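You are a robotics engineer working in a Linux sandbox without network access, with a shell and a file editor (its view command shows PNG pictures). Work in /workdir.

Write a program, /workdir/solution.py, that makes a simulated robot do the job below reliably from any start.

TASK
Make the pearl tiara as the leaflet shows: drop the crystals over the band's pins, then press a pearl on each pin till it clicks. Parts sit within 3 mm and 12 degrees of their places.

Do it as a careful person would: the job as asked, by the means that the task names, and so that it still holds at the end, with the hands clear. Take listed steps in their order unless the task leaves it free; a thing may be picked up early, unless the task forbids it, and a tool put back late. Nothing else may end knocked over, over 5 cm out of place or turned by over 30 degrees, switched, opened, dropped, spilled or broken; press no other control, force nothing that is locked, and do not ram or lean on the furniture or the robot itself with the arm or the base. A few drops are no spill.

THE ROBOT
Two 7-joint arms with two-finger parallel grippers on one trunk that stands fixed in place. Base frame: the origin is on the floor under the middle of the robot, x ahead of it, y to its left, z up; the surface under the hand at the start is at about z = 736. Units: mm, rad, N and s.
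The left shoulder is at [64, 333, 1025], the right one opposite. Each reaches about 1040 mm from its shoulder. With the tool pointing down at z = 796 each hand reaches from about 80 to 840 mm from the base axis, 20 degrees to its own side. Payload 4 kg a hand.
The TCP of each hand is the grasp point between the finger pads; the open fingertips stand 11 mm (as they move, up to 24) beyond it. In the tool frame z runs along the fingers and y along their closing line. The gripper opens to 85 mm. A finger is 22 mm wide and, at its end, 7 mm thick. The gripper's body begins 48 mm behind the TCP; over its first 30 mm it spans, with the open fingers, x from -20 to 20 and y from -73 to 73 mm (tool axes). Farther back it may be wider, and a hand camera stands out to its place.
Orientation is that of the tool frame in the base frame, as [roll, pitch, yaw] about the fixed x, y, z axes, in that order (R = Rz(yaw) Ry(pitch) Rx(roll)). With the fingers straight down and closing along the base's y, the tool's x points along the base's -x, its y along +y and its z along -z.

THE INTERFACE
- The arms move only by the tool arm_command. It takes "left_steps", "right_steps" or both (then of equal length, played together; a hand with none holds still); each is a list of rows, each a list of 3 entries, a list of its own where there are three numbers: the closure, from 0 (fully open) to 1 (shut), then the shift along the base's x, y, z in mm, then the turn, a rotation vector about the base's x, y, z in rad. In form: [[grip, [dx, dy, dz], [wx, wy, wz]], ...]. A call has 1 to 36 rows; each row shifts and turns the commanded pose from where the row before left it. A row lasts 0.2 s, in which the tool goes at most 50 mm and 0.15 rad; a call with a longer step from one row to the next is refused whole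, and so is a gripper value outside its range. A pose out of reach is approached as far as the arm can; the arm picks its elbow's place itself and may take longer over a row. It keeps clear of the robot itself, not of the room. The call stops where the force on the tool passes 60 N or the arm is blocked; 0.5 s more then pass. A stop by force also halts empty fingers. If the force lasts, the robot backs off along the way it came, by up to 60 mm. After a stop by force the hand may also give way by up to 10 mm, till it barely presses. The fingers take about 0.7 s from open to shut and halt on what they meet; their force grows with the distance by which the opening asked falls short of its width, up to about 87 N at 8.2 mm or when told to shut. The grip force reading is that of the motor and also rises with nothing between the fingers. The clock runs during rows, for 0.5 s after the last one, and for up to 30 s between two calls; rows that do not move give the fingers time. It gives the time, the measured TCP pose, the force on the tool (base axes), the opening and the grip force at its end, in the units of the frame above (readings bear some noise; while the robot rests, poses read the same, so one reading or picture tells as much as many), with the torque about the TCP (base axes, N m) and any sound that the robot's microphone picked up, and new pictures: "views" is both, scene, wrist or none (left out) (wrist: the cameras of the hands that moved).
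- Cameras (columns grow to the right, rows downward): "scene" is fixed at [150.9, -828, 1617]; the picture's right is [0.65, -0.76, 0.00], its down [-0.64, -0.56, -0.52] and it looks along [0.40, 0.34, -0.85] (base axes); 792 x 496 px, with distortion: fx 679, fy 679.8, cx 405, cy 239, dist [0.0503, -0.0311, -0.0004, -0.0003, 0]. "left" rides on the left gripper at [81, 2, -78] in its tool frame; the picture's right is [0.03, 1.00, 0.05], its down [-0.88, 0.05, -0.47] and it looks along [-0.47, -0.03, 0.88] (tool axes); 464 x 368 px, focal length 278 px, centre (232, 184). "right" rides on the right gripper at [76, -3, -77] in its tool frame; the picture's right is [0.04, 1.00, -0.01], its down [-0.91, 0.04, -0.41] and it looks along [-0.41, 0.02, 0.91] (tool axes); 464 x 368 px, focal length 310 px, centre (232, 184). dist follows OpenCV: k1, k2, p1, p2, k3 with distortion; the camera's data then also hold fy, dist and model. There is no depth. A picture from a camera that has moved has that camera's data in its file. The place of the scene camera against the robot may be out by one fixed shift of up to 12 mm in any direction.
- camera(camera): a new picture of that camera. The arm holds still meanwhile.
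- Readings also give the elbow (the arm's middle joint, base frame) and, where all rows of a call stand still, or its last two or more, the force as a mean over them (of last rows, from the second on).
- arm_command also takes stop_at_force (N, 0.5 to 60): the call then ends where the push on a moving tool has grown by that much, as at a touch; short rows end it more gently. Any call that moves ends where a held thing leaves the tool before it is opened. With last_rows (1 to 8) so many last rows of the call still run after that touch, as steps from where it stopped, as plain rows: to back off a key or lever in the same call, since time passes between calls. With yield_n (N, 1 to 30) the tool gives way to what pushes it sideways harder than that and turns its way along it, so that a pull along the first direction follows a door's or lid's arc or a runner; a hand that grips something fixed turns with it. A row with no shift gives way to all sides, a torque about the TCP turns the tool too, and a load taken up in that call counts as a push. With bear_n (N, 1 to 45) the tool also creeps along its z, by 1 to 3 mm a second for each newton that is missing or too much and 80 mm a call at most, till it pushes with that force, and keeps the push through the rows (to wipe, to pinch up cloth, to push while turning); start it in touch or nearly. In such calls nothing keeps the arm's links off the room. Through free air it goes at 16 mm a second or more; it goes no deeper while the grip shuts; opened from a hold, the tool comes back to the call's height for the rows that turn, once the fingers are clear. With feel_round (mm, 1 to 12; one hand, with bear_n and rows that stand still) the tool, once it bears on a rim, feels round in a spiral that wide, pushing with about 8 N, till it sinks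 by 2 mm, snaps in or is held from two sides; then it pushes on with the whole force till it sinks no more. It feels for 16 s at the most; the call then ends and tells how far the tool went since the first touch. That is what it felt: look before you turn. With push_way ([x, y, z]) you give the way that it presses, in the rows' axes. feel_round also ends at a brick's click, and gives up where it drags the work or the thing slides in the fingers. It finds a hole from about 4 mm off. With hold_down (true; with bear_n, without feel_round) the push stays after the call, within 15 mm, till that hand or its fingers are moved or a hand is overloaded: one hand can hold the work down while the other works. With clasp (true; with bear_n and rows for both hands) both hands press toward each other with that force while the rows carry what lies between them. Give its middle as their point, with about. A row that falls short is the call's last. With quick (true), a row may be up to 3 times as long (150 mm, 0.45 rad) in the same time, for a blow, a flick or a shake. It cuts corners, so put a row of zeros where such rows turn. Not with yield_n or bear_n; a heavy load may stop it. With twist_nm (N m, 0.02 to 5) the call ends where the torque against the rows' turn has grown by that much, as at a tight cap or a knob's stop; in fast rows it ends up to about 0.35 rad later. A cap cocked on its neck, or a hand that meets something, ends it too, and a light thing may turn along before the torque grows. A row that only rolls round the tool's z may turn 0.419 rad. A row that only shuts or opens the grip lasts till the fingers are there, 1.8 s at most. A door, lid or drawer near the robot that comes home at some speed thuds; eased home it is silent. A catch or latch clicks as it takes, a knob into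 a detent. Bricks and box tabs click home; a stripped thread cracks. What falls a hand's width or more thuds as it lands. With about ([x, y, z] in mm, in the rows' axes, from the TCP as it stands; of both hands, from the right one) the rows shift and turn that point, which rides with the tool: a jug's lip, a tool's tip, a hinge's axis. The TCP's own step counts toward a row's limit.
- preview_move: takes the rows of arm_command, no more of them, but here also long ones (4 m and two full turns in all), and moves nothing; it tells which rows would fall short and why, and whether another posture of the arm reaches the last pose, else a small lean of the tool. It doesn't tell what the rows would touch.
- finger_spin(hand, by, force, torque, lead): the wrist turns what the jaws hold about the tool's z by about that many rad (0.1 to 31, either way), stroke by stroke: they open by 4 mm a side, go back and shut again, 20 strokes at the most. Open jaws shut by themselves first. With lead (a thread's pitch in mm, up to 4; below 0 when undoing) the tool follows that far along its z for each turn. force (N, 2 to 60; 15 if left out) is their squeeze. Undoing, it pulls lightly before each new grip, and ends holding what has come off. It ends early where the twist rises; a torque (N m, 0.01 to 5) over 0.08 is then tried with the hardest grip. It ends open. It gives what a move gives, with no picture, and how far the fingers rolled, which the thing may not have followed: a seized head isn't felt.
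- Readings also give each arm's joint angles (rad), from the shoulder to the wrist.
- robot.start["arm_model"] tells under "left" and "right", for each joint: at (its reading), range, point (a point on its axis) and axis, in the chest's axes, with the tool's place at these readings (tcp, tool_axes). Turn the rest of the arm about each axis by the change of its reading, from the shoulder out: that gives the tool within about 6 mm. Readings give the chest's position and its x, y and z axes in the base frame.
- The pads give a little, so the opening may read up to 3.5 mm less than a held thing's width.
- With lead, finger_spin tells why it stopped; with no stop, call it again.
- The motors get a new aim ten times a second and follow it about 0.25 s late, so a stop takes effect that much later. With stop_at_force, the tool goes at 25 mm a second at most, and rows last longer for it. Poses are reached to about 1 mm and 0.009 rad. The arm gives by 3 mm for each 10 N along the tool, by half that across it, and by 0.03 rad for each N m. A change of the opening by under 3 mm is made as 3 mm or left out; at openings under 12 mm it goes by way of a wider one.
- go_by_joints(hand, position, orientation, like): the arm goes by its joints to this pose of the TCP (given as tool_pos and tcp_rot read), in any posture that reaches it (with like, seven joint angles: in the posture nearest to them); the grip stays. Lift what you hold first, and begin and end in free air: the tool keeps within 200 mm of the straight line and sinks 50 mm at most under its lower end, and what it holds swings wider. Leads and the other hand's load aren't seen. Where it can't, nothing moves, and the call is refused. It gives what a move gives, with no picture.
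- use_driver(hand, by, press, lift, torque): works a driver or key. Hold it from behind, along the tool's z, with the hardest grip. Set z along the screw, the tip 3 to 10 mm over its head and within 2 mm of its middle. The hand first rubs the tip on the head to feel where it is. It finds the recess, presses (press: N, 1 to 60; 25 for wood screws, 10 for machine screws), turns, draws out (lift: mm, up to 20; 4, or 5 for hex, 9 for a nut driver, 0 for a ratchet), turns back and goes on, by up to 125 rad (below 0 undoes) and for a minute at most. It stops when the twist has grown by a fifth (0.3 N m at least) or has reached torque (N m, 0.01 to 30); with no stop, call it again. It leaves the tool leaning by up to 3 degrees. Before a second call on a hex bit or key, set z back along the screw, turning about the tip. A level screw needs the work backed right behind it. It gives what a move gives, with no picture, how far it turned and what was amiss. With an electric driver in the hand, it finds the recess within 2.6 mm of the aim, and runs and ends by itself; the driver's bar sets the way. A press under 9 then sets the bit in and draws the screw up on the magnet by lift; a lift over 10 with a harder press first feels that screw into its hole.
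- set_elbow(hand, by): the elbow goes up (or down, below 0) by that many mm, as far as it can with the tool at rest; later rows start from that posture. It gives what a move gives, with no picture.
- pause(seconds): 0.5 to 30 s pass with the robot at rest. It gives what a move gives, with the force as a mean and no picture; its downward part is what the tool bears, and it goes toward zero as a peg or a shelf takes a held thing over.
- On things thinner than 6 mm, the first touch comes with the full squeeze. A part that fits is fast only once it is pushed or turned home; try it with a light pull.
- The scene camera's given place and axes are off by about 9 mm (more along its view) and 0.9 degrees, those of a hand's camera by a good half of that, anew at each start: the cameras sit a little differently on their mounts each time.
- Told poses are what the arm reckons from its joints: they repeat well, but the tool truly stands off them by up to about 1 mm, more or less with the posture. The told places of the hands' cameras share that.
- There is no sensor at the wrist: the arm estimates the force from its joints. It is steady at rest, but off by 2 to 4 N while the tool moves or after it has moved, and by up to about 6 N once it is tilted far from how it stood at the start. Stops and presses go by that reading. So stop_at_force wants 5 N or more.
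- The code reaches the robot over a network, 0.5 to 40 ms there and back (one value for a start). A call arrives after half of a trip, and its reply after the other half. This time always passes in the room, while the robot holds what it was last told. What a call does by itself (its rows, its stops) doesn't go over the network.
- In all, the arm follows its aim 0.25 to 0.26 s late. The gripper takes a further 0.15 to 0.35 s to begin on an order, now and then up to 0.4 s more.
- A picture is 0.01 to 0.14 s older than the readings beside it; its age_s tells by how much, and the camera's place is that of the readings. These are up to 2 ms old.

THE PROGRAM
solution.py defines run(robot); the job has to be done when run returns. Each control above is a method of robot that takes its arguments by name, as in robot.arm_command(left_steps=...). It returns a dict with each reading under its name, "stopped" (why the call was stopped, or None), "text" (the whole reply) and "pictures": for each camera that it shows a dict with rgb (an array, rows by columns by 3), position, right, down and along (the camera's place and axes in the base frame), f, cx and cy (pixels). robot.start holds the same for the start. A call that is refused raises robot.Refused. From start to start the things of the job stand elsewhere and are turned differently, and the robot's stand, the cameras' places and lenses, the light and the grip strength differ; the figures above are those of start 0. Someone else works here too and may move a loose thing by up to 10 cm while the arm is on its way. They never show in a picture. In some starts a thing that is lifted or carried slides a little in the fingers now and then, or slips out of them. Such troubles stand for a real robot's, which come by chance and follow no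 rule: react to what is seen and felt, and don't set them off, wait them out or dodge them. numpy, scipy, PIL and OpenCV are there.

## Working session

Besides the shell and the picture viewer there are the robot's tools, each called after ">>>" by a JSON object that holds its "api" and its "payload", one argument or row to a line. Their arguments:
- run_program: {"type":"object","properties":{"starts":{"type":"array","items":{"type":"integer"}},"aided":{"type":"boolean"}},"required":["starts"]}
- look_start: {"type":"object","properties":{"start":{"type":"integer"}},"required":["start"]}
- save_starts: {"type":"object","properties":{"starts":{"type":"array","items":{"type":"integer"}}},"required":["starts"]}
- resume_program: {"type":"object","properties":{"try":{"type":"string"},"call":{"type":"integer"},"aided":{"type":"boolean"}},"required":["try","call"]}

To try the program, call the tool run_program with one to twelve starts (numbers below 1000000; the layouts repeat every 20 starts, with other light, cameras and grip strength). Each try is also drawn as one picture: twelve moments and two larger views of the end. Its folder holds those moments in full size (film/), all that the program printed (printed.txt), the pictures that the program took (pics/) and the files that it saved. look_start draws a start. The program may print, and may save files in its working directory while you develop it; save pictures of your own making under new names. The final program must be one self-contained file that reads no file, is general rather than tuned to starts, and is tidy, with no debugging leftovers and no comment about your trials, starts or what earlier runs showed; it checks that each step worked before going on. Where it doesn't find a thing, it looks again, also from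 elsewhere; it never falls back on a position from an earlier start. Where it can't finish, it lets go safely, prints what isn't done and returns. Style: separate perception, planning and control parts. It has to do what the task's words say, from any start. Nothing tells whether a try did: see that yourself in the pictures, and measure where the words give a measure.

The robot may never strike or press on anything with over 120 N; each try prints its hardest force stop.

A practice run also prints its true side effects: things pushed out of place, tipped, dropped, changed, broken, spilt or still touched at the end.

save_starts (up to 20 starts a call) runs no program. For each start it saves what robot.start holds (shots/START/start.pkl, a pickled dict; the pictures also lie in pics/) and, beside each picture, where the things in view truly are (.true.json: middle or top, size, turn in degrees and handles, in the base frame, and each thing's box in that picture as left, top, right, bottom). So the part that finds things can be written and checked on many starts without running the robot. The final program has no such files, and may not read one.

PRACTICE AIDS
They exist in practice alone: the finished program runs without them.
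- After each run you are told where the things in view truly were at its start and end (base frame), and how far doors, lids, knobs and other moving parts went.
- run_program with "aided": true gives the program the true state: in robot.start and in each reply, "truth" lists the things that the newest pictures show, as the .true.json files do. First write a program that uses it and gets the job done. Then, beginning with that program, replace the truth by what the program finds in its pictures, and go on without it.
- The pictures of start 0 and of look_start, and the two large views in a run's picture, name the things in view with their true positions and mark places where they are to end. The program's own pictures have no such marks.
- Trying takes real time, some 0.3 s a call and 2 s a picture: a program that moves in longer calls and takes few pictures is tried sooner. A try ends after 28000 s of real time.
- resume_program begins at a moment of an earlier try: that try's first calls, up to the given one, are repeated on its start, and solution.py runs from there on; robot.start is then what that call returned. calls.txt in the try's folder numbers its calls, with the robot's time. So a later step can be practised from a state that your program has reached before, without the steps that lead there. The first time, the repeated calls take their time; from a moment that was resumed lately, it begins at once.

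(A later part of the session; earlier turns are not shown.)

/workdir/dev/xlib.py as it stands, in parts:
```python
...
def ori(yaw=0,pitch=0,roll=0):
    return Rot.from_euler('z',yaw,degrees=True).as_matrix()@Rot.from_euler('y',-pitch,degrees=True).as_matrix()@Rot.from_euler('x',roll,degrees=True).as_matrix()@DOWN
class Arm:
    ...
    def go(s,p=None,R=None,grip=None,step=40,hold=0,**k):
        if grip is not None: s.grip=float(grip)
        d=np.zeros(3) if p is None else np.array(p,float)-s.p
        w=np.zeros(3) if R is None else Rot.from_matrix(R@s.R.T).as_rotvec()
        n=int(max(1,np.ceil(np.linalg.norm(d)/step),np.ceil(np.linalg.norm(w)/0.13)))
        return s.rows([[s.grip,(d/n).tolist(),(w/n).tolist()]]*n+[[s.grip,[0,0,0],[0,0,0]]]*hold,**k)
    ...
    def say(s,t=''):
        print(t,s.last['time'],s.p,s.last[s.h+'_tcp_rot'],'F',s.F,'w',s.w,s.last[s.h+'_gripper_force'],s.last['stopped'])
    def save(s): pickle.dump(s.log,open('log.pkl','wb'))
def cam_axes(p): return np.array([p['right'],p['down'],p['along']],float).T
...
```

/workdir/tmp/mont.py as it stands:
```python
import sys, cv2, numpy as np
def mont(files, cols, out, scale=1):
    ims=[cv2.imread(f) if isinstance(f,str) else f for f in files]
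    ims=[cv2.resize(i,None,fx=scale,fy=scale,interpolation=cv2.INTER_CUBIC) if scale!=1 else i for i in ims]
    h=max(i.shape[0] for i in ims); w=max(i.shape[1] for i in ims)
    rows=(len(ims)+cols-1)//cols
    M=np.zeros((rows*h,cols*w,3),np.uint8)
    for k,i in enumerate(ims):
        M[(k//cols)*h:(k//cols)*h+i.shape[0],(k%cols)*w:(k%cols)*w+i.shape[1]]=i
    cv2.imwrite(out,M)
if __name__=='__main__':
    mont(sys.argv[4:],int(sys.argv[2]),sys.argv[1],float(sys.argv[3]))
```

View /workdir/tmp/a.png

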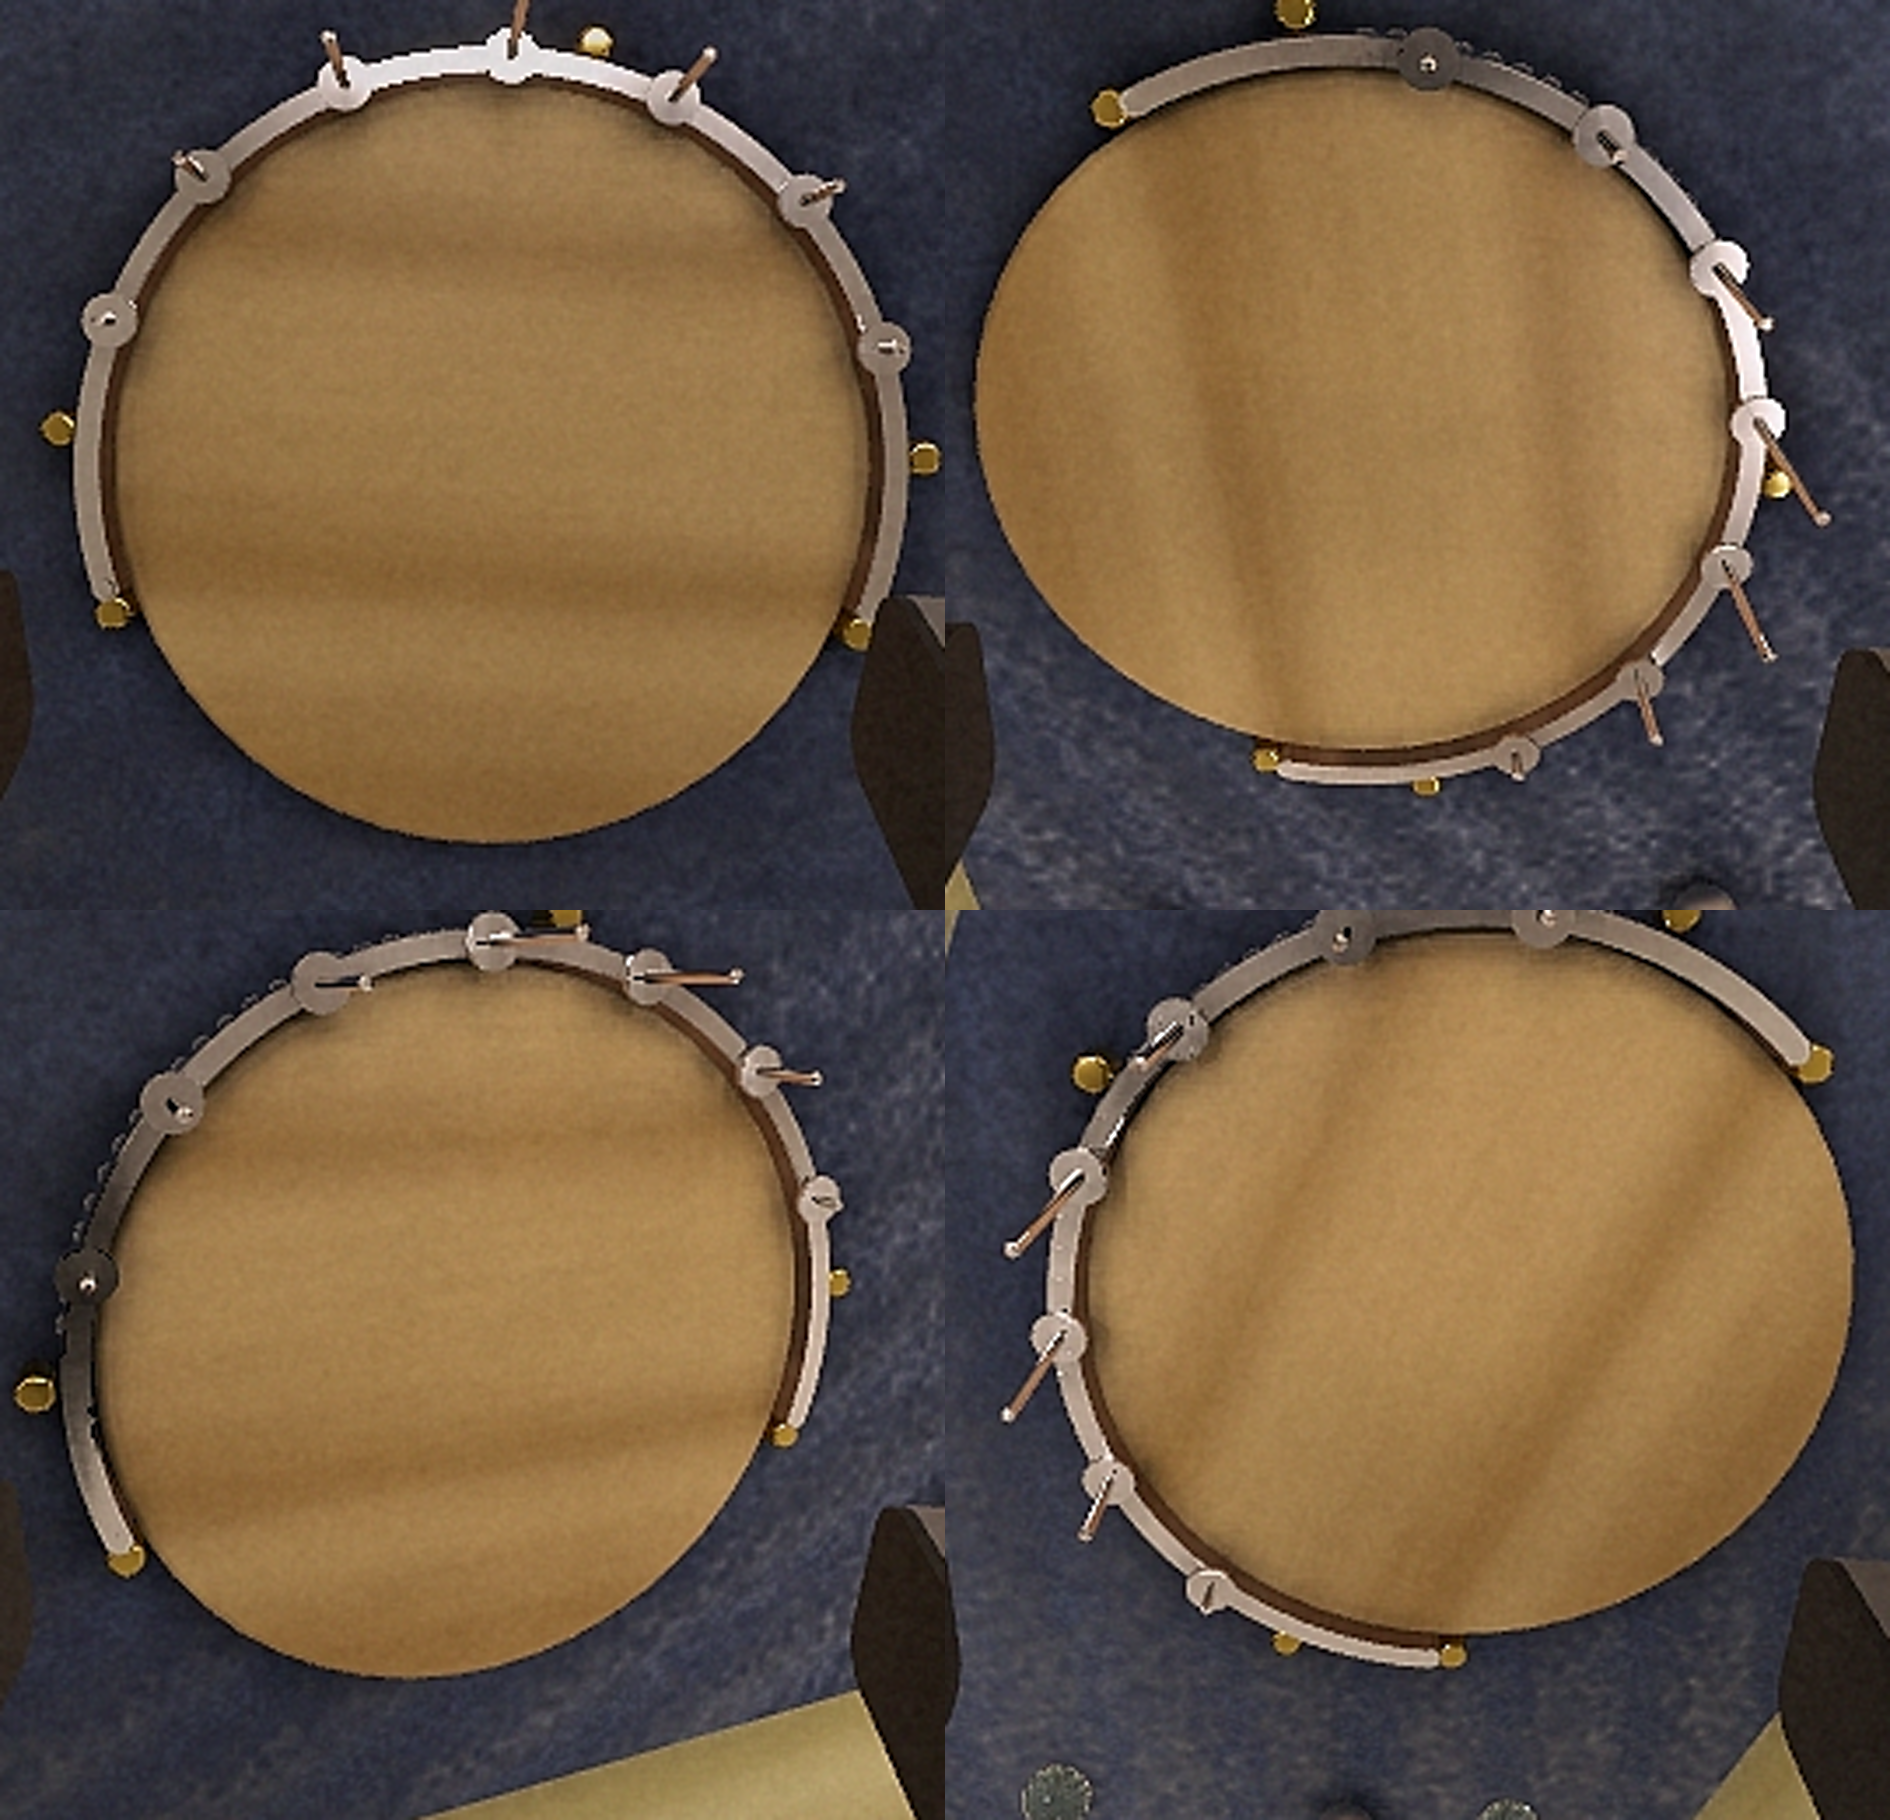

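```bash
cd /workdir && cat > tmp/geo.py <<'E'
import sys,pickle
sys.path.insert(0,'dev');sys.path.insert(0,'tmp')
from xlib import *
from mont import mont
from scipy.optimize import least_squares
from scipy.ndimage import map_coordinates
G0=dict(R=64.5,step=24,rc=4,hc=11.5,Ro=66.5,Ri=62.5,hb=10.5,Rw=62,hw=7,wx=0,wy=0,x0=-90,x1=90,y0=-186,y1=186,myaw=0)
def curves(g):
    out=[];kind=[]
    def add(k,P): out.append(P);kind.extend([k]*len(P))
    def arc(cx,cy,r,z,a):
        a=np.radians(a);return np.c_[cx-r*np.cos(a),cy+r*np.sin(a),np.full(len(a),z),np.sin(a),np.cos(a),0*a]
    a=np.arange(-106,107,1.5); a=a[(np.abs((a+12)%24-12)>5.5)|(np.abs(a)>78)]
    add(0,arc(0,0,g['Ro'],g['hb'],a));add(1,arc(0,0,g['Ri'],g['hb'],a))
    for k in range(-3,4):
        t=k*g['step'];b=np.arange(-48,49,12)
        add(2,arc(-g['R']*np.cos(np.radians(t)),g['R']*np.sin(np.radians(t)),g['rc'],g['hc'],np.r_[b,b+180]+t))
    add(3,arc(g['wx'],g['wy'],g['Rw'],g['hw'],np.arange(124,237,1.5)))
    Rz=Rot.from_euler('z',g['myaw'],degrees=True).as_matrix()
    t=np.arange(-176,177,6.);o=np.ones(len(t))
    for x in ('x0','x1'): add(4,np.c_[np.c_[g[x]*o,t,0*o]@Rz.T,0*o,o,0*o])
    t=np.arange(-80,81,4.);o=np.ones(len(t))
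    for y in ('y0','y1'): add(4,np.c_[np.c_[t,g[y]*o,0*o]@Rz.T,o,0*o,0*o])
    return np.vstack(out),np.array(kind)
def proj(p,X,m,e,df=0):
    A=cam_axes(p);c=p['position']+A@m[:3]+e[:3];A=Rot.from_rotvec(e[3:]*1e-3).as_matrix()@A@Rot.from_rotvec(m[3:]*1e-3).as_matrix()
    q=(X-c)@A;return q[:,:2]/np.maximum(q[:,2:],5)*p['f']*(1+df*.01)+[p['cx']-.5,p['cy']-.5]
def world(X,b): return X*b[4]@Rot.from_euler('z',b[3],degrees=True).as_matrix().T+b[:3]
def fit(s,free,show=False,G0=G0):
    L=pickle.load(open(f'runs/004_start{s}/log.pkl','rb'))
    tb=[t for o in L for t in o['truth'] if 'band' in t['name']][0]
    V=[o['pictures']['right'] for o in L[1:]]
    ims=[cv2.GaussianBlur(p['rgb'].astype(np.float32),(0,0),.7) for p in V]
    mx=np.max([i.mean(2)/i.mean() for i in ims],0); sd=np.std([i[...,2]-i[...,0] for i in ims],0)
    fm=cv2.dilate(cv2.morphologyEx((sd<6).astype(np.uint8),cv2.MORPH_OPEN,np.ones((7,7))),np.ones((25,25)))
    sc=tb['size'][0]/133.;yaw=tb['yaw']+90
    b=np.array([tb['centre'][0]+22.5*np.cos(np.radians(yaw)),tb['centre'][1]+22.5*np.sin(np.radians(yaw)),tb['foot_top_z'][0],yaw,sc])
    x=np.r_[np.zeros(6),b,0,[G0[k] for k in free],np.zeros(6*len(V))]
    def un(x):
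        g=dict(G0);g.update(zip(free,x[12:12+len(free)]));return x[:6],x[6:11],x[11],g,x[12+len(free):].reshape(-1,6)
    for it,w in enumerate((22,14,8,5,3,3,2,2)):
        m,b,df,g,E=un(x);C,kind=curves(g);X=world(C[:,:3],b);X2=world(C[:,:3]+.1*C[:,3:],b);obs=[]
        for p,im,e in zip(V,ims,E):
            u=proj(p,X,m,e,df);t=proj(p,X2,m,e,df)-u;n=np.c_[t[:,1],-t[:,0]]/np.linalg.norm(t,axis=1)[:,None]
            ok=(u[:,0]>5)&(u[:,0]<458)&(u[:,1]>5)&(u[:,1]<362)
            if w>4: ok&=(kind>=3)|((kind==0)&(w<6))
            i=np.nonzero(ok)[0];i=i[fm[u[i,1].astype(int),u[i,0].astype(int)]==0]
            ss=np.arange(-w-.5,w+.51,.25);q=(u[i,None]+n[i,None]*ss[None,:,None]).astype(np.float32)
            pr=cv2.remap(im,q[...,0],q[...,1],cv2.INTER_CUBIC,borderMode=cv2.BORDER_REPLICATE)
            d=pr[:,4:]-pr[:,:-4];gr=np.linalg.norm(d,axis=2);ch=np.abs(d[...,0]-1.3*d[...,2]);gr[kind[i]==4]=ch[kind[i]==4];ss=ss[2:-2]
            k=gr.argmax(1);r=np.arange(len(i));good=(k>1)&(k<len(ss)-2)&(gr[r,k]>8);k=np.clip(k,2,len(ss)-3)
            a,bb,c=gr[r,k-2],gr[r,k],gr[r,k+2];off=ss[k]+.25*(a-c)/(a-2*bb+c-1e-6)
            obs.append((i[good],(u[i]+n[i]*off[:,None])[good],n[i][good]))
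        def res(x,raw=False):
            m,b,df,g,E=un(x);X=world(curves(g)[0][:,:3],b)
            r=[((proj(p,X[i],m,e,df)-u)*n).sum(1) for p,e,(i,u,n) in zip(V,E,obs)]
            if raw: return r
            r=np.concatenate(r);k=w/6;r=np.sign(r)*k*np.sqrt(np.log1p((r/k)**2))
            return np.r_[r/.6,(E/[.4,.4,.4,1,1,1]).ravel()*(5 if w>4 else 1),m/[5,5,5,10,10,10],df*FW,(x[12:12+len(free)]-[G0[k] for k in free])/(.5 if w>10 else 3)]
        x=least_squares(res,x,method='lm',max_nfev=6*len(x)).x
    m,b,df,g,E=un(x);r=np.concatenate(res(x,True));kk=np.concatenate([kind[o[0]] for o in obs])
    print(s,'mount',m,'band',b[:4],'sc %.4f (%.4f)'%(b[4],sc),'df %.2f'%df,'truth',tb['centre'],tb['foot_top_z'],'fitc',world(np.array([[-22.5,0,0]]),b)[0])
    print('  ',{k:round(float(g[k]),2) for k in free});print('   med res',[round(float(np.median(np.abs(r[kk==k]))),2) for k in range(5)],'E rms',E[6:].std(0))
    if show:
        I=[]
        for j in (0,6,10,8):
            im=cv2.resize(V[j]['rgb'][...,::-1].copy(),None,fx=2,fy=2)
            for q in proj(V[j],world(curves(g)[0][:,:3],b),m,E[j],df)[obs[j][0]]: cv2.circle(im,tuple(np.round(q*2+.5).astype(int)),0,(0,0,255),1)
            I.append(im)
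        mont(I,2,'tmp/a.png');print(E)
    return x
FW=30
if __name__=='__main__':
    for s in (0,2,4,7,9,13,17,18): fit(s,[k for k in G0 if k!='R'],s==0)
E
time python3 tmp/geo.py
```

```text
0 mount [ 1.68  2.49 -0.31 18.59  8.13  0.19] band [ 529.41 -513.31  746.69   -4.13] sc 1.0294 (1.0000) df 0.00 truth [506.0, -510.0, 768.0] [747.0, 789.0] fitc [ 506.31 -511.65  746.69]
   {'step': 24.07, 'rc': 3.64, 'hc': 9.3, 'Ro': 64.82, 'Ri': 60.98, 'hb': 9.34, 'Rw': 60.14, 'hw': 5.72, 'wx': -0.17, 'wy': 0.02, 'x0': -92.51, 'x1': 92.32, 'y0': -184.71, 'y1': 185.01, 'myaw': -4.75}
   med res [0.1, 0.09, 0.4, 0.08, 0.2] E rms [0.07 0.13 0.12 0.21 0.34 0.28]
[[ 0.09 -0.01 -0.18 -0.3  -0.04  0.12]
 [ 0.1   0.04 -0.08 -0.29 -0.18  0.  ]
 [-0.06 -0.18 -0.08  0.06  0.35  0.02]
 [ 0.06 -0.03  0.08  0.23 -0.26  0.04]
 [-0.    0.17  0.    0.22  0.03  0.14]
 [-0.01 -0.03 -0.14 -0.46  0.06  0.13]
 [-0.04 -0.1   0.15 -0.07 -0.11  0.15]
 [ 0.    0.15  0.09  0.19  0.04  0.23]
 [-0.04  0.15 -0.19  0.33  0.89  0.3 ]
 [-0.13  0.11  0.21  0.36 -0.14 -0.22]
 [-0.09  0.11  0.18  0.45 -0.57 -0.14]
 [ 0.09 -0.17  0.06 -0.23 -0.23  0.08]
 [-0.03 -0.2  -0.08  0.46 -0.01 -0.52]
 [ 0.01 -0.13  0.06  0.03 -0.07  0.33]
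 [-0.04  0.1   0.02  0.25 -0.11 -0.25]
 [ 0.15  0.02 -0.08  0.22 -0.07  0.15]
 [-0.07 -0.01 -0.02  0.35  0.29 -0.37]]
2 mount [-1.95  1.81 -9.08 -1.11 -7.75  1.1 ] band [ 663.08 -447.86  751.09   17.04] sc 0.9924 (0.9925) df -0.00 truth [641.0, -453.0, 773.0] [752.0, 793.0] fitc [ 641.73 -454.4   751.09]
   {'step': 24.01, 'rc': 4.31, 'hc': 11.63, 'Ro': 66.59, 'Ri': 62.27, 'hb': 9.78, 'Rw': 61.77, 'hw': 6.25, 'wx': -0.31, 'wy': 0.06, 'x0': -94.45, 'x1': 94.08, 'y0': -188.99, 'y1': 189.09, 'myaw': -0.12}
   med res [0.15, 0.17, 0.2, 0.11, 0.25] E rms [0.16 0.29 0.24 0.34 0.46 0.26]
4 mount [ 2.24 -1.09 -6.23  1.71  5.69  3.7 ] band [ 610.09 -501.89  751.25   13.3 ] sc 0.9775 (0.9774) df -0.00 truth [589.0, -507.0, 772.0] [751.0, 792.0] fitc [ 588.69 -506.95  751.25]
   {'step': 24.0, 'rc': 4.36, 'hc': 11.59, 'Ro': 66.56, 'Ri': 62.3, 'hb': 9.69, 'Rw': 61.69, 'hw': 6.2, 'wx': -0.34, 'wy': 0.1, 'x0': -94.52, 'x1': 94.08, 'y0': -188.97, 'y1': 189.08, 'myaw': -0.01}
   med res [0.13, 0.18, 0.15, 0.08, 0.17] E rms [0.17 0.13 0.16 0.33 0.29 0.27]
7 mount [ 1.44 -0.74 -7.69 12.4   7.5  -5.19] band [ 562.9  -519.46  756.95   -4.02] sc 0.9996 (1.0000) df 0.00 truth [540.0, -518.0, 779.0] [758.0, 799.0] fitc [ 540.46 -517.88  756.95]
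   {'step': 24.01, 'rc': 4.41, 'hc': 11.63, 'Ro': 66.61, 'Ri': 62.31, 'hb': 9.72, 'Rw': 61.77, 'hw': 6.28, 'wx': -0.33, 'wy': 0.06, 'x0': -94.55, 'x1': 94.07, 'y0': -189.1, 'y1': 189.13, 'myaw': -0.01}
   med res [0.17, 0.18, 0.17, 0.1, 0.17] E rms [0.09 0.09 0.14 0.26 0.22 0.22]
9 mount [ 6.   -2.32 -3.4   0.49  5.96  1.15] band [ 592.78 -478.32  746.89   -6.4 ] sc 0.9932 (0.9925) df 0.00 truth [570.0, -476.0, 768.0] [747.0, 789.0] fitc [ 570.58 -475.83  746.89]
   {'step': 24.01, 'rc': 4.4, 'hc': 11.76, 'Ro': 66.62, 'Ri': 62.25, 'hb': 9.84, 'Rw': 61.78, 'hw': 6.4, 'wx': -0.39, 'wy': 0.05, 'x0': -94.46, 'x1': 94.14, 'y0': -188.99, 'y1': 188.95, 'myaw': -0.01}
   med res [0.16, 0.2, 0.17, 0.1, 0.16] E rms [0.14 0.19 0.2  0.32 0.35 0.51]
13 mount [ 2.75  0.5  -2.94 -2.07 -1.61  9.98] band [ 686.75 -411.3   758.93   24.75] sc 0.9841 (0.9774) df -0.00 truth [666.0, -421.0, 780.0] [759.0, 800.0] fitc [ 666.64 -420.57  758.93]
   {'step': 24.0, 'rc': 4.31, 'hc': 11.48, 'Ro': 66.5, 'Ri': 62.4, 'hb': 9.64, 'Rw': 61.63, 'hw': 6.18, 'wx': -0.31, 'wy': 0.03, 'x0': -94.59, 'x1': 94.21, 'y0': -189.16, 'y1': 189.26, 'myaw': -0.01}
   med res [0.1, 0.13, 0.13, 0.07, 0.23] E rms [0.11 0.12 0.09 0.26 0.3  0.24]
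17 mount [ -0.77  -1.6   -4.15 -13.74  -3.05   0.74] band [ 697.75 -421.45  755.2     8.88] sc 1.0285 (1.0226) df -0.00 truth [675.0, -424.0, 777.0] [756.0, 799.0] fitc [ 674.89 -425.02  755.2 ]
   {'step': 24.01, 'rc': 4.39, 'hc': 11.56, 'Ro': 66.63, 'Ri': 62.31, 'hb': 9.65, 'Rw': 61.75, 'hw': 6.19, 'wx': -0.3, 'wy': 0.06, 'x0': -94.52, 'x1': 94.04, 'y0': -188.96, 'y1': 189.08, 'myaw': -0.02}
   med res [0.17, 0.17, 0.19, 0.1, 0.16] E rms [0.11 0.22 0.24 0.35 0.38 0.65]
18 mount [ 6.86 -1.91 -4.11  5.45  6.66 -0.12] band [ 575.81 -467.14  751.52   -0.22] sc 1.0525 (1.0526) df -0.01 truth [551.0, -467.0, 773.0] [751.0, 795.0] fitc [ 552.13 -467.05  751.52]
   {'step': 24.0, 'rc': 4.23, 'hc': 11.31, 'Ro': 66.46, 'Ri': 62.48, 'hb': 9.49, 'Rw': 61.55, 'hw': 6.01, 'wx': -0.17, 'wy': -0.0, 'x0': -94.7, 'x1': 94.41, 'y0': -189.28, 'y1': 189.37, 'myaw': -0.05}
   med res [0.1, 0.11, 0.14, 0.08, 0.22] E rms [0.16 0.15 0.14 0.42 0.46 0.24]
real	2m18.715s
user	2m20.792s
sys	0m0.292s
```

```bash
cd /workdir && cat > dev/a_head.py <<'E'
"""Make the pearl tiara: thread the crystals on the band's pins, then click a pearl on each pin."""
from dataclasses import dataclass, replace

import cv2
import numpy as np
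from scipy.spatial.transform import Rotation

# ======================================================================================
# The kit and the gripper (mm; the kit's figures are multiplied by its measured scale)
# ======================================================================================

UP = np.array([0.0, 0.0, 1.0])
CLOTH_HALF = np.array([94.5, 189.2])
CLOTH_HEIGHT_GUESS = 752.0
BAND_RADIUS, BAND_HALF_WIDTH, BAND_HEIGHT = 64.5, 2.0, 9.6
COLLAR_RADIUS, COLLAR_HEIGHT = 4.25, 11.4
FORMER_RADIUS, FORMER_HEIGHT = 61.35, 6.1
PIN_STEP = np.radians(24.0)
PIN_LENGTHS = (31.0, 25.5, 15.8, 6.3)
PINS = range(-3, 4)

FINGER_HALF_WIDTH, FINGER_THICKNESS = 11.0, 7.5
FULL_OPENING = 85.0


def fingertip_reach(opening):
    """How far the fingertips stand beyond the TCP."""
    return np.sqrt(57.15 ** 2 - (opening / 2 - 5.5) ** 2) - 32.9


def turn_z(angle):
    return Rotation.from_rotvec(UP * angle).as_matrix()


def unit(vectors):
    return vectors / np.linalg.norm(vectors, axis=-1, keepdims=True)


@dataclass(frozen=True)
class Board:
    """The work board. Its origin is on the cloth under the band's centre, x away from the middle pin."""
    origin: np.ndarray
    yaw: float
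    scale: float = 1.0

    def to_world(self, points):
        return np.asarray(points, float) * self.scale @ turn_z(self.yaw).T + self.origin

    def to_local(self, points):
        return (np.asarray(points, float) - self.origin) @ turn_z(self.yaw) / self.scale

    def on_pin(self, pin, height):
        """The point on a pin's axis at this height over its collar."""
        angle = pin * PIN_STEP
        return self.to_world([-BAND_RADIUS * np.cos(angle), BAND_RADIUS * np.sin(angle), COLLAR_HEIGHT + height])

    def pin_tip(self, pin):
        return self.on_pin(pin, PIN_LENGTHS[abs(pin)])

    def nudged(self, step):
        return Board(self.origin + step[:3], self.yaw + step[3], self.scale + step[4])


E
cat > dev/b_board.py <<'E'
# ======================================================================================
# Perception
# ======================================================================================

@dataclass(frozen=True)
class View:
    """A picture with its camera's pose; `free` marks the pixels that the fingers do not hide."""
    rgb: np.ndarray
    position: np.ndarray
    axes: np.ndarray
    focal: float
    centre: np.ndarray
    free: np.ndarray

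    @staticmethod
    def of(picture):
        rgb = np.asarray(picture["rgb"], np.float32)
        axes = Rotation.from_matrix(np.column_stack([picture[k] for k in ("right", "down", "along")])).as_matrix()
        return View(rgb, np.array(picture["position"], float), axes, float(picture["f"]),
                    np.array([picture["cx"], picture["cy"]]) - 0.5, np.ones(rgb.shape[:2], bool))

    def nudged(self, step):
        """The same picture with the camera shifted and turned in its own axes."""
        return replace(self, position=self.position + self.axes @ step[:3],
                       axes=self.axes @ Rotation.from_rotvec(step[3:]).as_matrix())

    def hiding(self, solids, margin):
        """The same picture with these convex solids (arrays of corners) masked out."""
        hidden = np.zeros(self.free.shape, np.uint8)
        for corners in solids:
            cv2.fillConvexPoly(hidden, cv2.convexHull(np.round(self.project(corners)).astype(np.int32)), 1)
        hidden = cv2.dilate(hidden, np.ones((2 * margin + 1,) * 2, np.uint8))
        return replace(self, free=self.free & (hidden == 0))

    def project(self, points):
        local = (np.asarray(points, float) - self.position) @ self.axes
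        return local[..., :2] / np.maximum(local[..., 2:], 5.0) * self.focal + self.centre

    def ray(self, pixels):
        plane = (np.asarray(pixels, float) - self.centre) / self.focal
        return unit(np.concatenate([plane, np.ones_like(plane[..., :1])], axis=-1) @ self.axes.T)

    def at_height(self, point, height):
        """Where the line of sight through this point passes the given height."""
        way = point - self.position
        return self.position + way * (height - self.position[2]) / way[..., 2:]

    def shows(self, pixels):
        rows, columns = self.free.shape
        u, v = np.moveaxis(np.round(pixels).astype(int), -1, 0)
        inside = (u >= 2) & (u < columns - 2) & (v >= 2) & (v < rows - 2)
        return inside & self.free[np.clip(v, 0, rows - 1), np.clip(u, 0, columns - 1)]


def sample(image, pixels):
    """The image's values at a two-dimensional array of pixel places."""
    pixels = np.asarray(pixels, np.float32)
    return cv2.remap(image, pixels[..., 0], pixels[..., 1], cv2.INTER_CUBIC, borderMode=cv2.BORDER_REPLICATE)


def blur(image, sigma):
    return cv2.GaussianBlur(image, (0, 0), sigma)


def blueness(rgb):
    return np.log((np.maximum(rgb[..., 2], 0) + 6) / (np.maximum(rgb[..., 0], 0) + 6))


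def level_grid(xs, ys, height):
    x, y = np.meshgrid(xs, ys, indexing="ij")
    return np.stack([x, y, np.full_like(x, height)], axis=-1)


def spot_board(view, height):
    """Roughly find the blue cloth with the wooden former in its middle. Gives a Board or None."""
    cell = 5.0
    grid = level_grid(np.arange(150.0, 1050.0, cell), np.arange(-1000.0, 300.0, cell), height)
    pixels = view.project(grid)
    seen = view.shows(pixels).astype(np.float32)
    blue = blueness(sample(blur(view.rgb, 1.5), pixels)) * seen
    reach = np.arange(-240.0, 241.0, cell)
    best_score, best = 0.25, None
    for yaw in np.radians(np.arange(-60, 61, 3)):
        local = (level_grid(reach, reach, 0.0) @ turn_z(yaw))[..., :2]
        outside = (np.abs(local) - CLOTH_HALF).max(axis=-1)
        radius = np.linalg.norm(local, axis=-1)
        means, enough = [], True
        for region in ((outside < 0) & (radius > BAND_RADIUS + 3), radius < FORMER_RADIUS, (outside > 0) & (outside < 20)):
            kernel = (region / region.sum()).astype(np.float32)
            share = cv2.filter2D(seen, -1, kernel, borderType=cv2.BORDER_CONSTANT)
            means.append(cv2.filter2D(blue, -1, kernel, borderType=cv2.BORDER_CONSTANT) / np.maximum(share, 0.01))
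            enough = enough & (share > 0.4)
        cloth, former, table = means
        score = np.sqrt(np.maximum(cloth - former, 0) * np.maximum(cloth - table, 0)) * enough
        at = np.unravel_index(score.argmax(), score.shape)
        if score[at] > best_score:
            best_score, best = score[at], Board(grid[at], yaw)
    return best


def board_edges():
    """Points on the edges of band, former and cloth: places, tangents, and which of them are the band's."""
    def arc(centre, radius, height, angles):
        cos, sin = np.cos(angles), np.sin(angles)
        return np.column_stack([centre[0] - radius * cos, centre[1] + radius * sin, height + 0 * cos, sin, cos, 0 * cos])

    angles = np.radians(np.arange(-106, 107, 1.5))
    angles = angles[np.abs(angles[:, None] - PIN_STEP * np.array(PINS)).min(axis=1) > 0.1]
    band = [arc((0, 0), BAND_RADIUS + side * BAND_HALF_WIDTH, BAND_HEIGHT, angles) for side in (-1, 1)]
    bulge = np.radians(np.arange(-48, 49, 12))
    for pin in PINS:
        centre = Board(np.zeros(3), 0.0).on_pin(pin, 0.0)
        band.append(arc(centre, COLLAR_RADIUS, COLLAR_HEIGHT, np.r_[bulge, bulge + np.pi] + pin * PIN_STEP))
    rest = [arc((0, 0), FORMER_RADIUS, FORMER_HEIGHT, np.radians(np.arange(124, 237, 1.5)))]
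    for along, across in ((0, 1), (1, 0)):
        steps = np.arange(10 - CLOTH_HALF[along], CLOTH_HALF[along] - 10, 6.0)
        for side in (-1, 1):
            line = np.zeros((len(steps), 6))
            line[:, along], line[:, across], line[:, 3 + along] = steps, side * CLOTH_HALF[across], 1.0
            rest.append(line)
    edges = np.vstack(band + rest)
    return edges[:, :3], edges[:, 3:], np.arange(len(edges)) < sum(map(len, band))


EDGE_POINTS, EDGE_TANGENTS, EDGE_ON_BAND = board_edges()


def match_edges(view, board, search):
    """For the board's edge points, the strongest edge within `search` pixels: indices, pixels and normals."""
    pixels = view.project(board.to_world(EDGE_POINTS))
    tangents = view.project(board.to_world(EDGE_POINTS + 0.1 * EDGE_TANGENTS)) - pixels
    normals = unit(tangents[:, ::-1] * [1, -1] + 1e-9)
    usable = view.shows(pixels + search * normals) & view.shows(pixels - search * normals)
    index = np.flatnonzero(usable & (~EDGE_ON_BAND | (search < 4)))
    if not len(index):
        return index, pixels[index], normals[index]
    offsets = np.arange(-search - 1, search + 1.01, 0.25)
    profiles = sample(blur(view.rgb, 0.7), pixels[index, None] + normals[index, None] * offsets[:, None])
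    light = np.maximum(profiles, 0) ** 2
    change = (light[:, 4:] - light[:, :-4]) / (2 * profiles.mean(axis=(1, 2), keepdims=True) + 10)
    strength = np.linalg.norm(change, axis=-1)
    on_cloth = EDGE_POINTS[index, 2] == 0
    strength[on_cloth] = np.abs(change[on_cloth] @ [1.0, 0.0, -1.3])
    rows, peak = np.arange(len(index)), strength.argmax(axis=1)
    inner = np.clip(peak, 2, strength.shape[1] - 3)
    before, at, after = (strength[rows, inner + k] for k in (-2, 0, 2))
    offset = offsets[2 + inner] + 0.25 * (before - after) / np.minimum(before - 2 * at + after, -1e-6)
    good = (peak == inner) & (at > 6)
    return index[good], (pixels[index] + normals[index] * offset[:, None])[good], normals[index][good]


def fit_board(views, board, searches, board_sigma, mount_sigma=(1e-6,) * 6):
    """Fit the board's edges in these views, and with them an error of the camera's mount.

    Gives the board, the mount's correction and, for each view, the share of the band's and the
    former's visible edge points that fit.
    """
    sigma = np.r_[board_sigma, mount_sigma, np.tile([0.3] * 3 + [0.0007] * 3, len(views))]
    state = np.zeros(len(sigma))

    def misses(view, values, match):
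        index, found, normals = match
        seen = view.nudged(values[5:11]).nudged(values[11:])
        return ((seen.project(board.nudged(values).to_world(EDGE_POINTS[index])) - found) * normals).sum(axis=1)

    own = [np.r_[0:11, 11 + 6 * k:17 + 6 * k] for k in range(len(views))]
    for search in searches:
        values = state * sigma
        matches = [match_edges(view.nudged(values[5:11]).nudged(values[ids[11:]]), board.nudged(values), search)
                   for view, ids in zip(views, own)]
        for _ in range(3):
            normal, slope = np.eye(len(state)), state.copy()
            for view, ids, match in zip(views, own, matches):
                values = (state * sigma)[ids]
                miss = misses(view, values, match)
                jacobian = np.column_stack([(misses(view, values + step, match) - miss) / 0.01
                                            for step in np.diag(0.01 * sigma[ids])])
                spread = np.where(EDGE_POINTS[match[0], 2] == 0, 0.6, 0.3) * search
                weight = 1 / (1 + (5 * miss / search) ** 2) / spread ** 2
                normal[np.ix_(ids, ids)] += jacobian.T @ (jacobian * weight[:, None])
                slope[ids] += jacobian.T @ (miss * weight)
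            state -= np.linalg.solve(normal, slope)
    values = state * sigma
    fitted, raised = board.nudged(values), EDGE_POINTS[:, 2] > 0
    shares = []
    for view, ids, match in zip(views, own, matches):
        visible = view.shows(view.nudged(values[5:11]).project(fitted.to_world(EDGE_POINTS[raised]))).sum()
        shares.append(((np.abs(misses(view, values[ids], match)) < 0.7) & raised[match[0]]).sum() / max(visible, 60))
    return fitted, values[5:11], np.array(shares)


def finger_solids(position, rotation, opening):
    """Convex solids that enclose the fingers and their links."""
    tip, inner = fingertip_reach(opening), opening / 2
    pad = [(FINGER_HALF_WIDTH, y, z) for y in (inner, inner + FINGER_THICKNESS) for z in (tip, tip - 38)]
    holder = [(8, inner + 7, tip - 4), (8, inner + 15, tip - 8), (14, inner + 28, tip - 40), (14, inner, tip - 40)]
    links = [(20, y, z) for y, z in ((inner, tip - 38), (inner + 30, tip - 38), (73, -48), (0, -48))]
    return [np.array([(front * x, side * y, z) for x, y, z in shape for front in (-1, 1)]) @ rotation.T + position
            for shape in (pad, holder, links) for side in (-1, 1)]


E
cat > tmp/t1.py <<'E'
import sys,pickle,time,json
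sys.path.insert(0,'tmp')
from mont import mont
exec(open('dev/a_head.py').read()+open('dev/b_board.py').read())
np.set_printoptions(precision=2,suppress=True,linewidth=200)
def view_of(o,mount=np.zeros(6),margin=10):
    return View.of(o['pictures']['right']).nudged(mount).hiding(finger_solids(np.array(o['right_tool_pos']),Rotation.from_euler('xyz',o['right_tcp_rot']).as_matrix(),o['right_grip_width']),margin)
if __name__=='__main__':
    for i in range(20):
        s=pickle.load(open(f'shots/{i}/start.pkl','rb'));t=time.time()
        b=spot_board(view_of(s),752);c=spot_board(View.of(s['pictures']['scene']),752)
        print(i,b and (b.origin,round(np.degrees(b.yaw))),c and (c.origin,round(np.degrees(c.yaw))),round(time.time()-t,2))
    for s in (0,2,4,7,9,13,17,18):
        L=pickle.load(open(f'runs/004_start{s}/log.pkl','rb'));V=[view_of(o) for o in L]
        b=spot_board(V[2],752);t=time.time()
        b,_,q=fit_board(V[2:3],b,(12,8,5,3,2),(10,10,.01,.1,.05))
        for ids in (range(1,18),(2,3,5,8,9,10,11,16)):
            b2,m,q=fit_board([V[k] for k in ids],b,(20,12,7,4,3,2,1.5),(10,10,10,.05,.05),(6,6,8,.015,.015,.015))
            print(s,b2.origin,'%.2f %.4f'%(np.degrees(b2.yaw),b2.scale),m*[1,1,1,1e3,1e3,1e3],q.min().round(2),q.mean().round(2),round(time.time()-t,2))
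E
python3 tmp/t1.py
```

```text
0 (array([ 535., -520.,  752.]), -9) (array([ 545., -540.,  752.]), -9) 1.19
1 (array([ 660., -485.,  752.]), 9) (array([ 650., -465.,  752.]), 9) 1.16
2 (array([ 660., -445.,  752.]), 18) (array([ 660., -445.,  752.]), 18) 1.1
3 (array([ 710., -415.,  752.]), -3) (array([ 720., -415.,  752.]), 0) 1.07
4 (array([ 610., -505.,  752.]), 12) (array([ 600., -500.,  752.]), 12) 1.12
5 (array([ 610., -495.,  752.]), 9) (array([ 605., -500.,  752.]), 9) 1.19
6 (array([ 535., -520.,  752.]), -9) (array([ 525., -500.,  752.]), -9) 1.17
7 (array([ 575., -525.,  752.]), -6) (array([ 595., -510.,  752.]), -3) 1.13
8 (array([ 575., -505.,  752.]), -15) (array([ 580., -500.,  752.]), -15) 1.07
9 (array([ 595., -485.,  752.]), -6) (array([ 610., -475.,  752.]), -6) 1.09
10 (array([ 695., -445.,  752.]), 6) (array([ 705., -440.,  752.]), 6) 1.08
11 (array([ 675., -410.,  752.]), 6) (array([ 680., -400.,  752.]), 3) 1.08
12 (array([ 575., -485.,  752.]), -9) (array([ 550., -510.,  752.]), -9) 1.09
13 (array([ 680., -415.,  752.]), 27) (array([ 730., -455.,  752.]), 24) 1.08
14 (array([ 555., -495.,  752.]), -3) (array([ 565., -490.,  752.]), -3) 1.07
15 (array([ 270., -485.,  752.]), 27) (array([ 720., -405.,  752.]), 6) 1.06
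16 (array([ 660., -440.,  752.]), -6) (array([ 650., -435.,  752.]), -6) 1.07
17 (array([ 690., -420.,  752.]), 9) (array([ 715., -405.,  752.]), 9) 1.07
18 (array([ 580., -480.,  752.]), 3) (array([615., -75., 752.]), 3) 1.08
19 (array([ 545., -510.,  752.]), -6) (array([ 550., -505.,  752.]), -6) 1.05
0 [ 529.39 -513.35  746.65] -8.90 1.0020 [ 1.72  2.1   0.06 16.65  7.65 -0.06] 0.8 0.92 0.52
0 [ 529.46 -513.39  747.05] -8.94 1.0016 [ 1.91  2.41 -0.16 17.09  7.15  0.18] 0.8 0.91 0.75
2 [ 663.09 -447.86  751.38] 16.91 0.9915 [-1.81  1.51 -9.13 -2.79 -8.55  1.39] 0.63 0.86 0.51
2 [ 662.94 -447.99  750.85] 16.90 0.9910 [-1.62  1.31 -8.6  -2.67 -8.6   0.95] 0.64 0.84 0.74
4 [ 610.02 -501.88  751.34] 13.31 0.9759 [ 2.36 -1.55 -6.14 -0.34  5.13  3.46] 0.63 0.86 0.51
4 [ 610.12 -501.91  751.19] 13.28 0.9752 [ 2.45 -1.52 -5.81 -0.29  4.62  3.43] 0.63 0.84 0.74
7 [ 562.89 -519.47  757.26] -4.01 0.9991 [ 1.5  -0.91 -7.83 11.29  7.17 -5.42] 0.64 0.87 0.51
7 [ 563.07 -519.45  757.27] -3.96 0.9994 [ 1.43 -0.72 -7.91 11.65  7.61 -6.23] 0.64 0.86 0.75
9 [ 592.76 -478.29  747.15] -6.41 0.9925 [ 6.04 -2.61 -3.45 -0.85  5.87  1.12] 0.65 0.86 0.53
9 [ 592.73 -478.49  747.04] -6.36 0.9915 [ 5.8  -2.65 -3.09 -0.55  6.5  -0.19] 0.65 0.84 0.78
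13 [ 686.72 -411.34  758.97] 24.77 0.9825 [ 2.72  0.29 -2.81 -3.01 -1.68  9.69] 0.68 0.88 0.53
13 [ 686.76 -411.3   758.78] 24.79 0.9819 [ 2.64  0.32 -2.53 -2.64 -1.6   9.38] 0.68 0.85 0.76
17 [ 697.8  -421.44  755.39] 8.86 1.0283 [ -0.62  -1.9   -4.19 -15.69  -3.82   0.89] 0.65 0.87 0.51
17 [ 697.63 -421.54  755.45] 8.92 1.0268 [ -0.6   -1.87  -4.07 -15.62  -3.34  -0.99] 0.66 0.87 0.75
18 [ 575.77 -467.16  751.47] -0.30 1.0514 [ 6.83 -2.14 -4.1   4.33  6.77  0.18] 0.69 0.87 0.49
18 [ 575.83 -467.42  750.91] -0.36 1.0508 [ 6.85 -2.45 -3.41  4.4   5.93  0.89] 0.69 0.83 0.71
```

```bash
cd /workdir && cat dev/xlib.py dev/a_head.py dev/b_board.py - > solution.py <<'E'
def run(robot):
    a=Arm(robot)
    R=ori(0)
    a.go([450,-625,800],R,grip=1-20/85); a.say()
    out=[]
    for ax in range(3):
        for d in (0.3,0.3,0.3,0.3,-0.3,-0.3,-0.3,1,-1,0,0):
            p=a.p; v=np.zeros(3); v[ax]=d; a.rows([[a.grip,v.tolist(),[0,0,0]]]); out.append(f'{d}:{a.p-p}')
        print(' '.join(out)); out=[]
    a.go([450,-625,780],R); a.say()
    a.go([450,-625,765],step=1,stop_at_force=6); a.say('touch')
    a.last=robot.pause(seconds=0.5); a.say()
    for k in range(4):
        a.rows([[a.grip,[0,0,0.7],[0,0,0]]]); a.say()
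    a.go([450,-625,800],R)
    for (x,y,h) in ((481,-635,4.7),(539,-629,6)):
        a.go([x+76,y,800],R,hold=1,views='wrist'); a.log.append(a.last)
        a.go([x,y,800],R,hold=1)
        a.go([x,y,747+24.2+1.5],R,hold=1,step=10,views='wrist'); a.log.append(a.last); a.say('pre')
        a.go(grip=1-9/85,hold=3,views='wrist'); a.log.append(a.last); a.say('grip')
        a.go([x,y,800],R,step=10,hold=1,views='wrist'); a.log.append(a.last); a.say('lift')
        a.go([500,-513,820],R,step=20,hold=1,views='wrist'); a.log.append(a.last); a.say('wood')
        a.go([x,y,820],R,step=20)
        a.go([x,y,747+24.2+1.5],R,hold=1,step=10); a.go(grip=1-20/85,hold=2); a.go([x,y,800],R)
    a.save()
E
```

```text
(no output)
```

>>> {"api": "run_program", "payload": {
  "starts": [0]
}}

```text
start 0: the program ran to its end; ended at 66 s after 62 calls; force stops 0; side effects: none; picture: runs/005_start0/film.png
truly, at the start (base frame, mm): green tiara crystal middle [565.0, -375.0, 752.0], turned -177.0 degrees; green tiara crystal middle [571.0, -620.0, 752.0], turned 111.0 degrees; pink tiara crystal middle [510.0, -682.0, 752.0], turned 65.0 degrees; large blue tiara crystal middle [483.0, -667.0, 753.0], turned 92.0 degrees; large blue tiara crystal middle [422.0, -677.0, 753.0], turned 33.0 degrees; green tiara crystal middle [481.0, -635.0, 752.0], turned -10.0 degrees; pink tiara crystal middle [519.0, -353.0, 752.0], turned -46.0 degrees; green tiara crystal middle [476.0, -324.0, 752.0], turned -145.0 degrees; round tiara pearl middle [493.0, -392.0, 753.0], turned -54.0 degrees; round tiara pearl middle [603.0, -414.0, 753.0], turned 174.0 degrees; round tiara pearl middle [622.0, -368.0, 753.0], turned -105.0 degrees; tiara drop pearl middle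 [478.0, -370.0, 757.0], turned 41.0 degrees; round tiara pearl middle [430.0, -595.0, 753.0], turned -140.0 degrees; round tiara pearl middle [555.0, -668.0, 753.0], turned 152.0 degrees; round tiara pearl middle [539.0, -629.0, 753.0], turned 134.0 degrees; tiara band middle [506.0, -510.0, 768.0], turned -99.0 degrees
truly, at the end (base frame, mm): green tiara crystal middle [565.0, -375.0, 752.0], turned -177.0 degrees; green tiara crystal middle [571.0, -620.0, 752.0], turned 111.0 degrees; pink tiara crystal middle [510.0, -682.0, 752.0], turned 65.0 degrees; large blue tiara crystal middle [483.0, -667.0, 753.0], turned 92.0 degrees; large blue tiara crystal middle [422.0, -677.0, 753.0], turned 33.0 degrees; green tiara crystal middle [482.0, -635.0, 752.0], turned -11.0 degrees; pink tiara crystal middle [519.0, -353.0, 752.0], turned -46.0 degrees; green tiara crystal middle [476.0, -324.0, 752.0], turned -145.0 degrees; round tiara pearl middle [493.0, -392.0, 753.0], turned -54.0 degrees; round tiara pearl middle [603.0, -414.0, 753.0], turned 174.0 degrees; round tiara pearl middle [622.0, -368.0, 753.0], turned -105.0 degrees; tiara drop pearl middle [478.0, -370.0, 757.0], turned 41.0 degrees; round tiara pearl middle [430.0, -595.0, 753.0], turned -140.0 degrees; round tiara pearl middle [555.0, -668.0, 753.0], turned 152.0 degrees; round tiara pearl middle [539.0, -630.0, 753.0], turned 134.0 degrees; blue project board middle [529.0, -514.0, 745.0], turned -99.0 degrees
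 2.1 [ 450.4 -625.2  799.8] [-3.14, -0.004, -3.14] F [ 0.5  0.5 -1.4] w 19.9 0.0 None
0.3:[0.  0.1 0. ] 0.3:[0.  0.  0.1] 0.3:[ 0.3 -0.4 -0.1] 0.3:[0.2 0.1 0.3] -0.3:[0.  0.  0.1] -0.3:[0.1 0.1 0.1] -0.3:[-0.1  0.   0. ] 1:[0. 0. 0.] -1:[0. 0. 0.] 0:[0. 0. 0.] 0:[0. 0. 0.]
0.3:[0. 0. 0.] 0.3:[-0.5  0.8 -0.2] 0.3:[-0.1 -0.1 -0.1] 0.3:[0.  0.1 0. ] -0.3:[ 0.  -0.1  0. ] -0.3:[0. 0. 0.] -0.3:[0. 0. 0.] 1:[0. 0. 0.] -1:[0. 0. 0.] 0:[0. 0. 0.] 0:[0.  0.1 0. ]
0.3:[ 0.  -0.1  0. ] 0.3:[0. 0. 0.] 0.3:[ 0.9 -0.6  1.5] 0.3:[ 0.   0.1 -0.1] -0.3:[0. 0. 0.] -0.3:[0. 0. 0.] -0.3:[-0.2 -0.2 -1.4] 1:[-0.1 -0.1  1.5] -1:[-0.1  0.3 -1.1] 0:[0. 0. 0.] 0:[0.1 0.  0. ]
 27.0 [ 449.4 -624.9  779.7] [3.14, 0.002, -3.14] F [ 0.3 -1.  -0.9] w 19.9 0.1 None
touch 30.0 [ 449.7 -624.7  771.1] [3.14, 0.002, -3.14] F [ 1.5 -0.5  0.5] w 19.9 0.1 stopped in row 13 (right hand): the force on the tool changed by as much as was asked; the commanded pose now lies on the row's line, as far along as the tool got
 31.1 [ 449.7 -624.8  771.1] [3.14, 0.002, -3.14] F [ 1.5 -0.5  0.4] w 19.9 0.0 None
 31.8 [ 449.7 -624.8  771.1] [3.14, 0.002, -3.14] F [ 1.5 -0.6  0.2] w 19.9 0.1 None
 32.5 [ 449.7 -624.6  772. ] [3.14, 0.002, -3.14] F [ 1.6 -1.1  0.1] w 19.9 0.1 None
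 33.3 [ 449.7 -624.8  773. ] [3.14, 0.002, -3.14] F [ 0.7 -0.8 -0.5] w 19.9 0.1 None
 34.0 [ 449.7 -624.8  772.9] [3.14, 0.002, -3.14] F [ 1.1 -0.9 -0.3] w 19.9 0.0 None
pre 38.8 [ 480.6 -635.5  771.7] [3.14, -0.001, -3.142] F [ 0.9 -2.9 -0.7] w 19.9 0.1 None
grip 40.8 [ 480.5 -635.5  771.6] [3.14, -0.001, -3.142] F [ 0.9 -2.8 -0.6] w 12.8 31.7 None
lift 42.1 [ 481.1 -634.9  800.9] [-3.141, -0.001, -3.142] F [-0.2 -1.3 -2.4] w 12.8 32.2 None
wood 44.2 [ 500.2 -513.   819. ] [-3.141, -0.001, -3.142] F [-0.4 -1.8  0.1] w 12.8 31.5 None
pre 54.4 [ 539.2 -629.7  772.8] [3.14, -0.003, 3.14] F [-1.2 -1.5  0. ] w 19.6 0.1 None
grip 56.1 [ 539.3 -629.5  773. ] [-3.136, 0.002, 3.14] F [-1.  -0.8 -0.4] w 12.8 32.9 None
lift 57.4 [ 540.  -629.2  799.8] [3.14, -0.004, -3.135] F [ 0.5  0.6 -0.8] w 12.8 32.2 None
wood 59.6 [ 499.5 -513.   820.5] [3.14, -0.002, 3.141] F [ 1.4  0.1 -0.4] w 12.8 32.9 None
```

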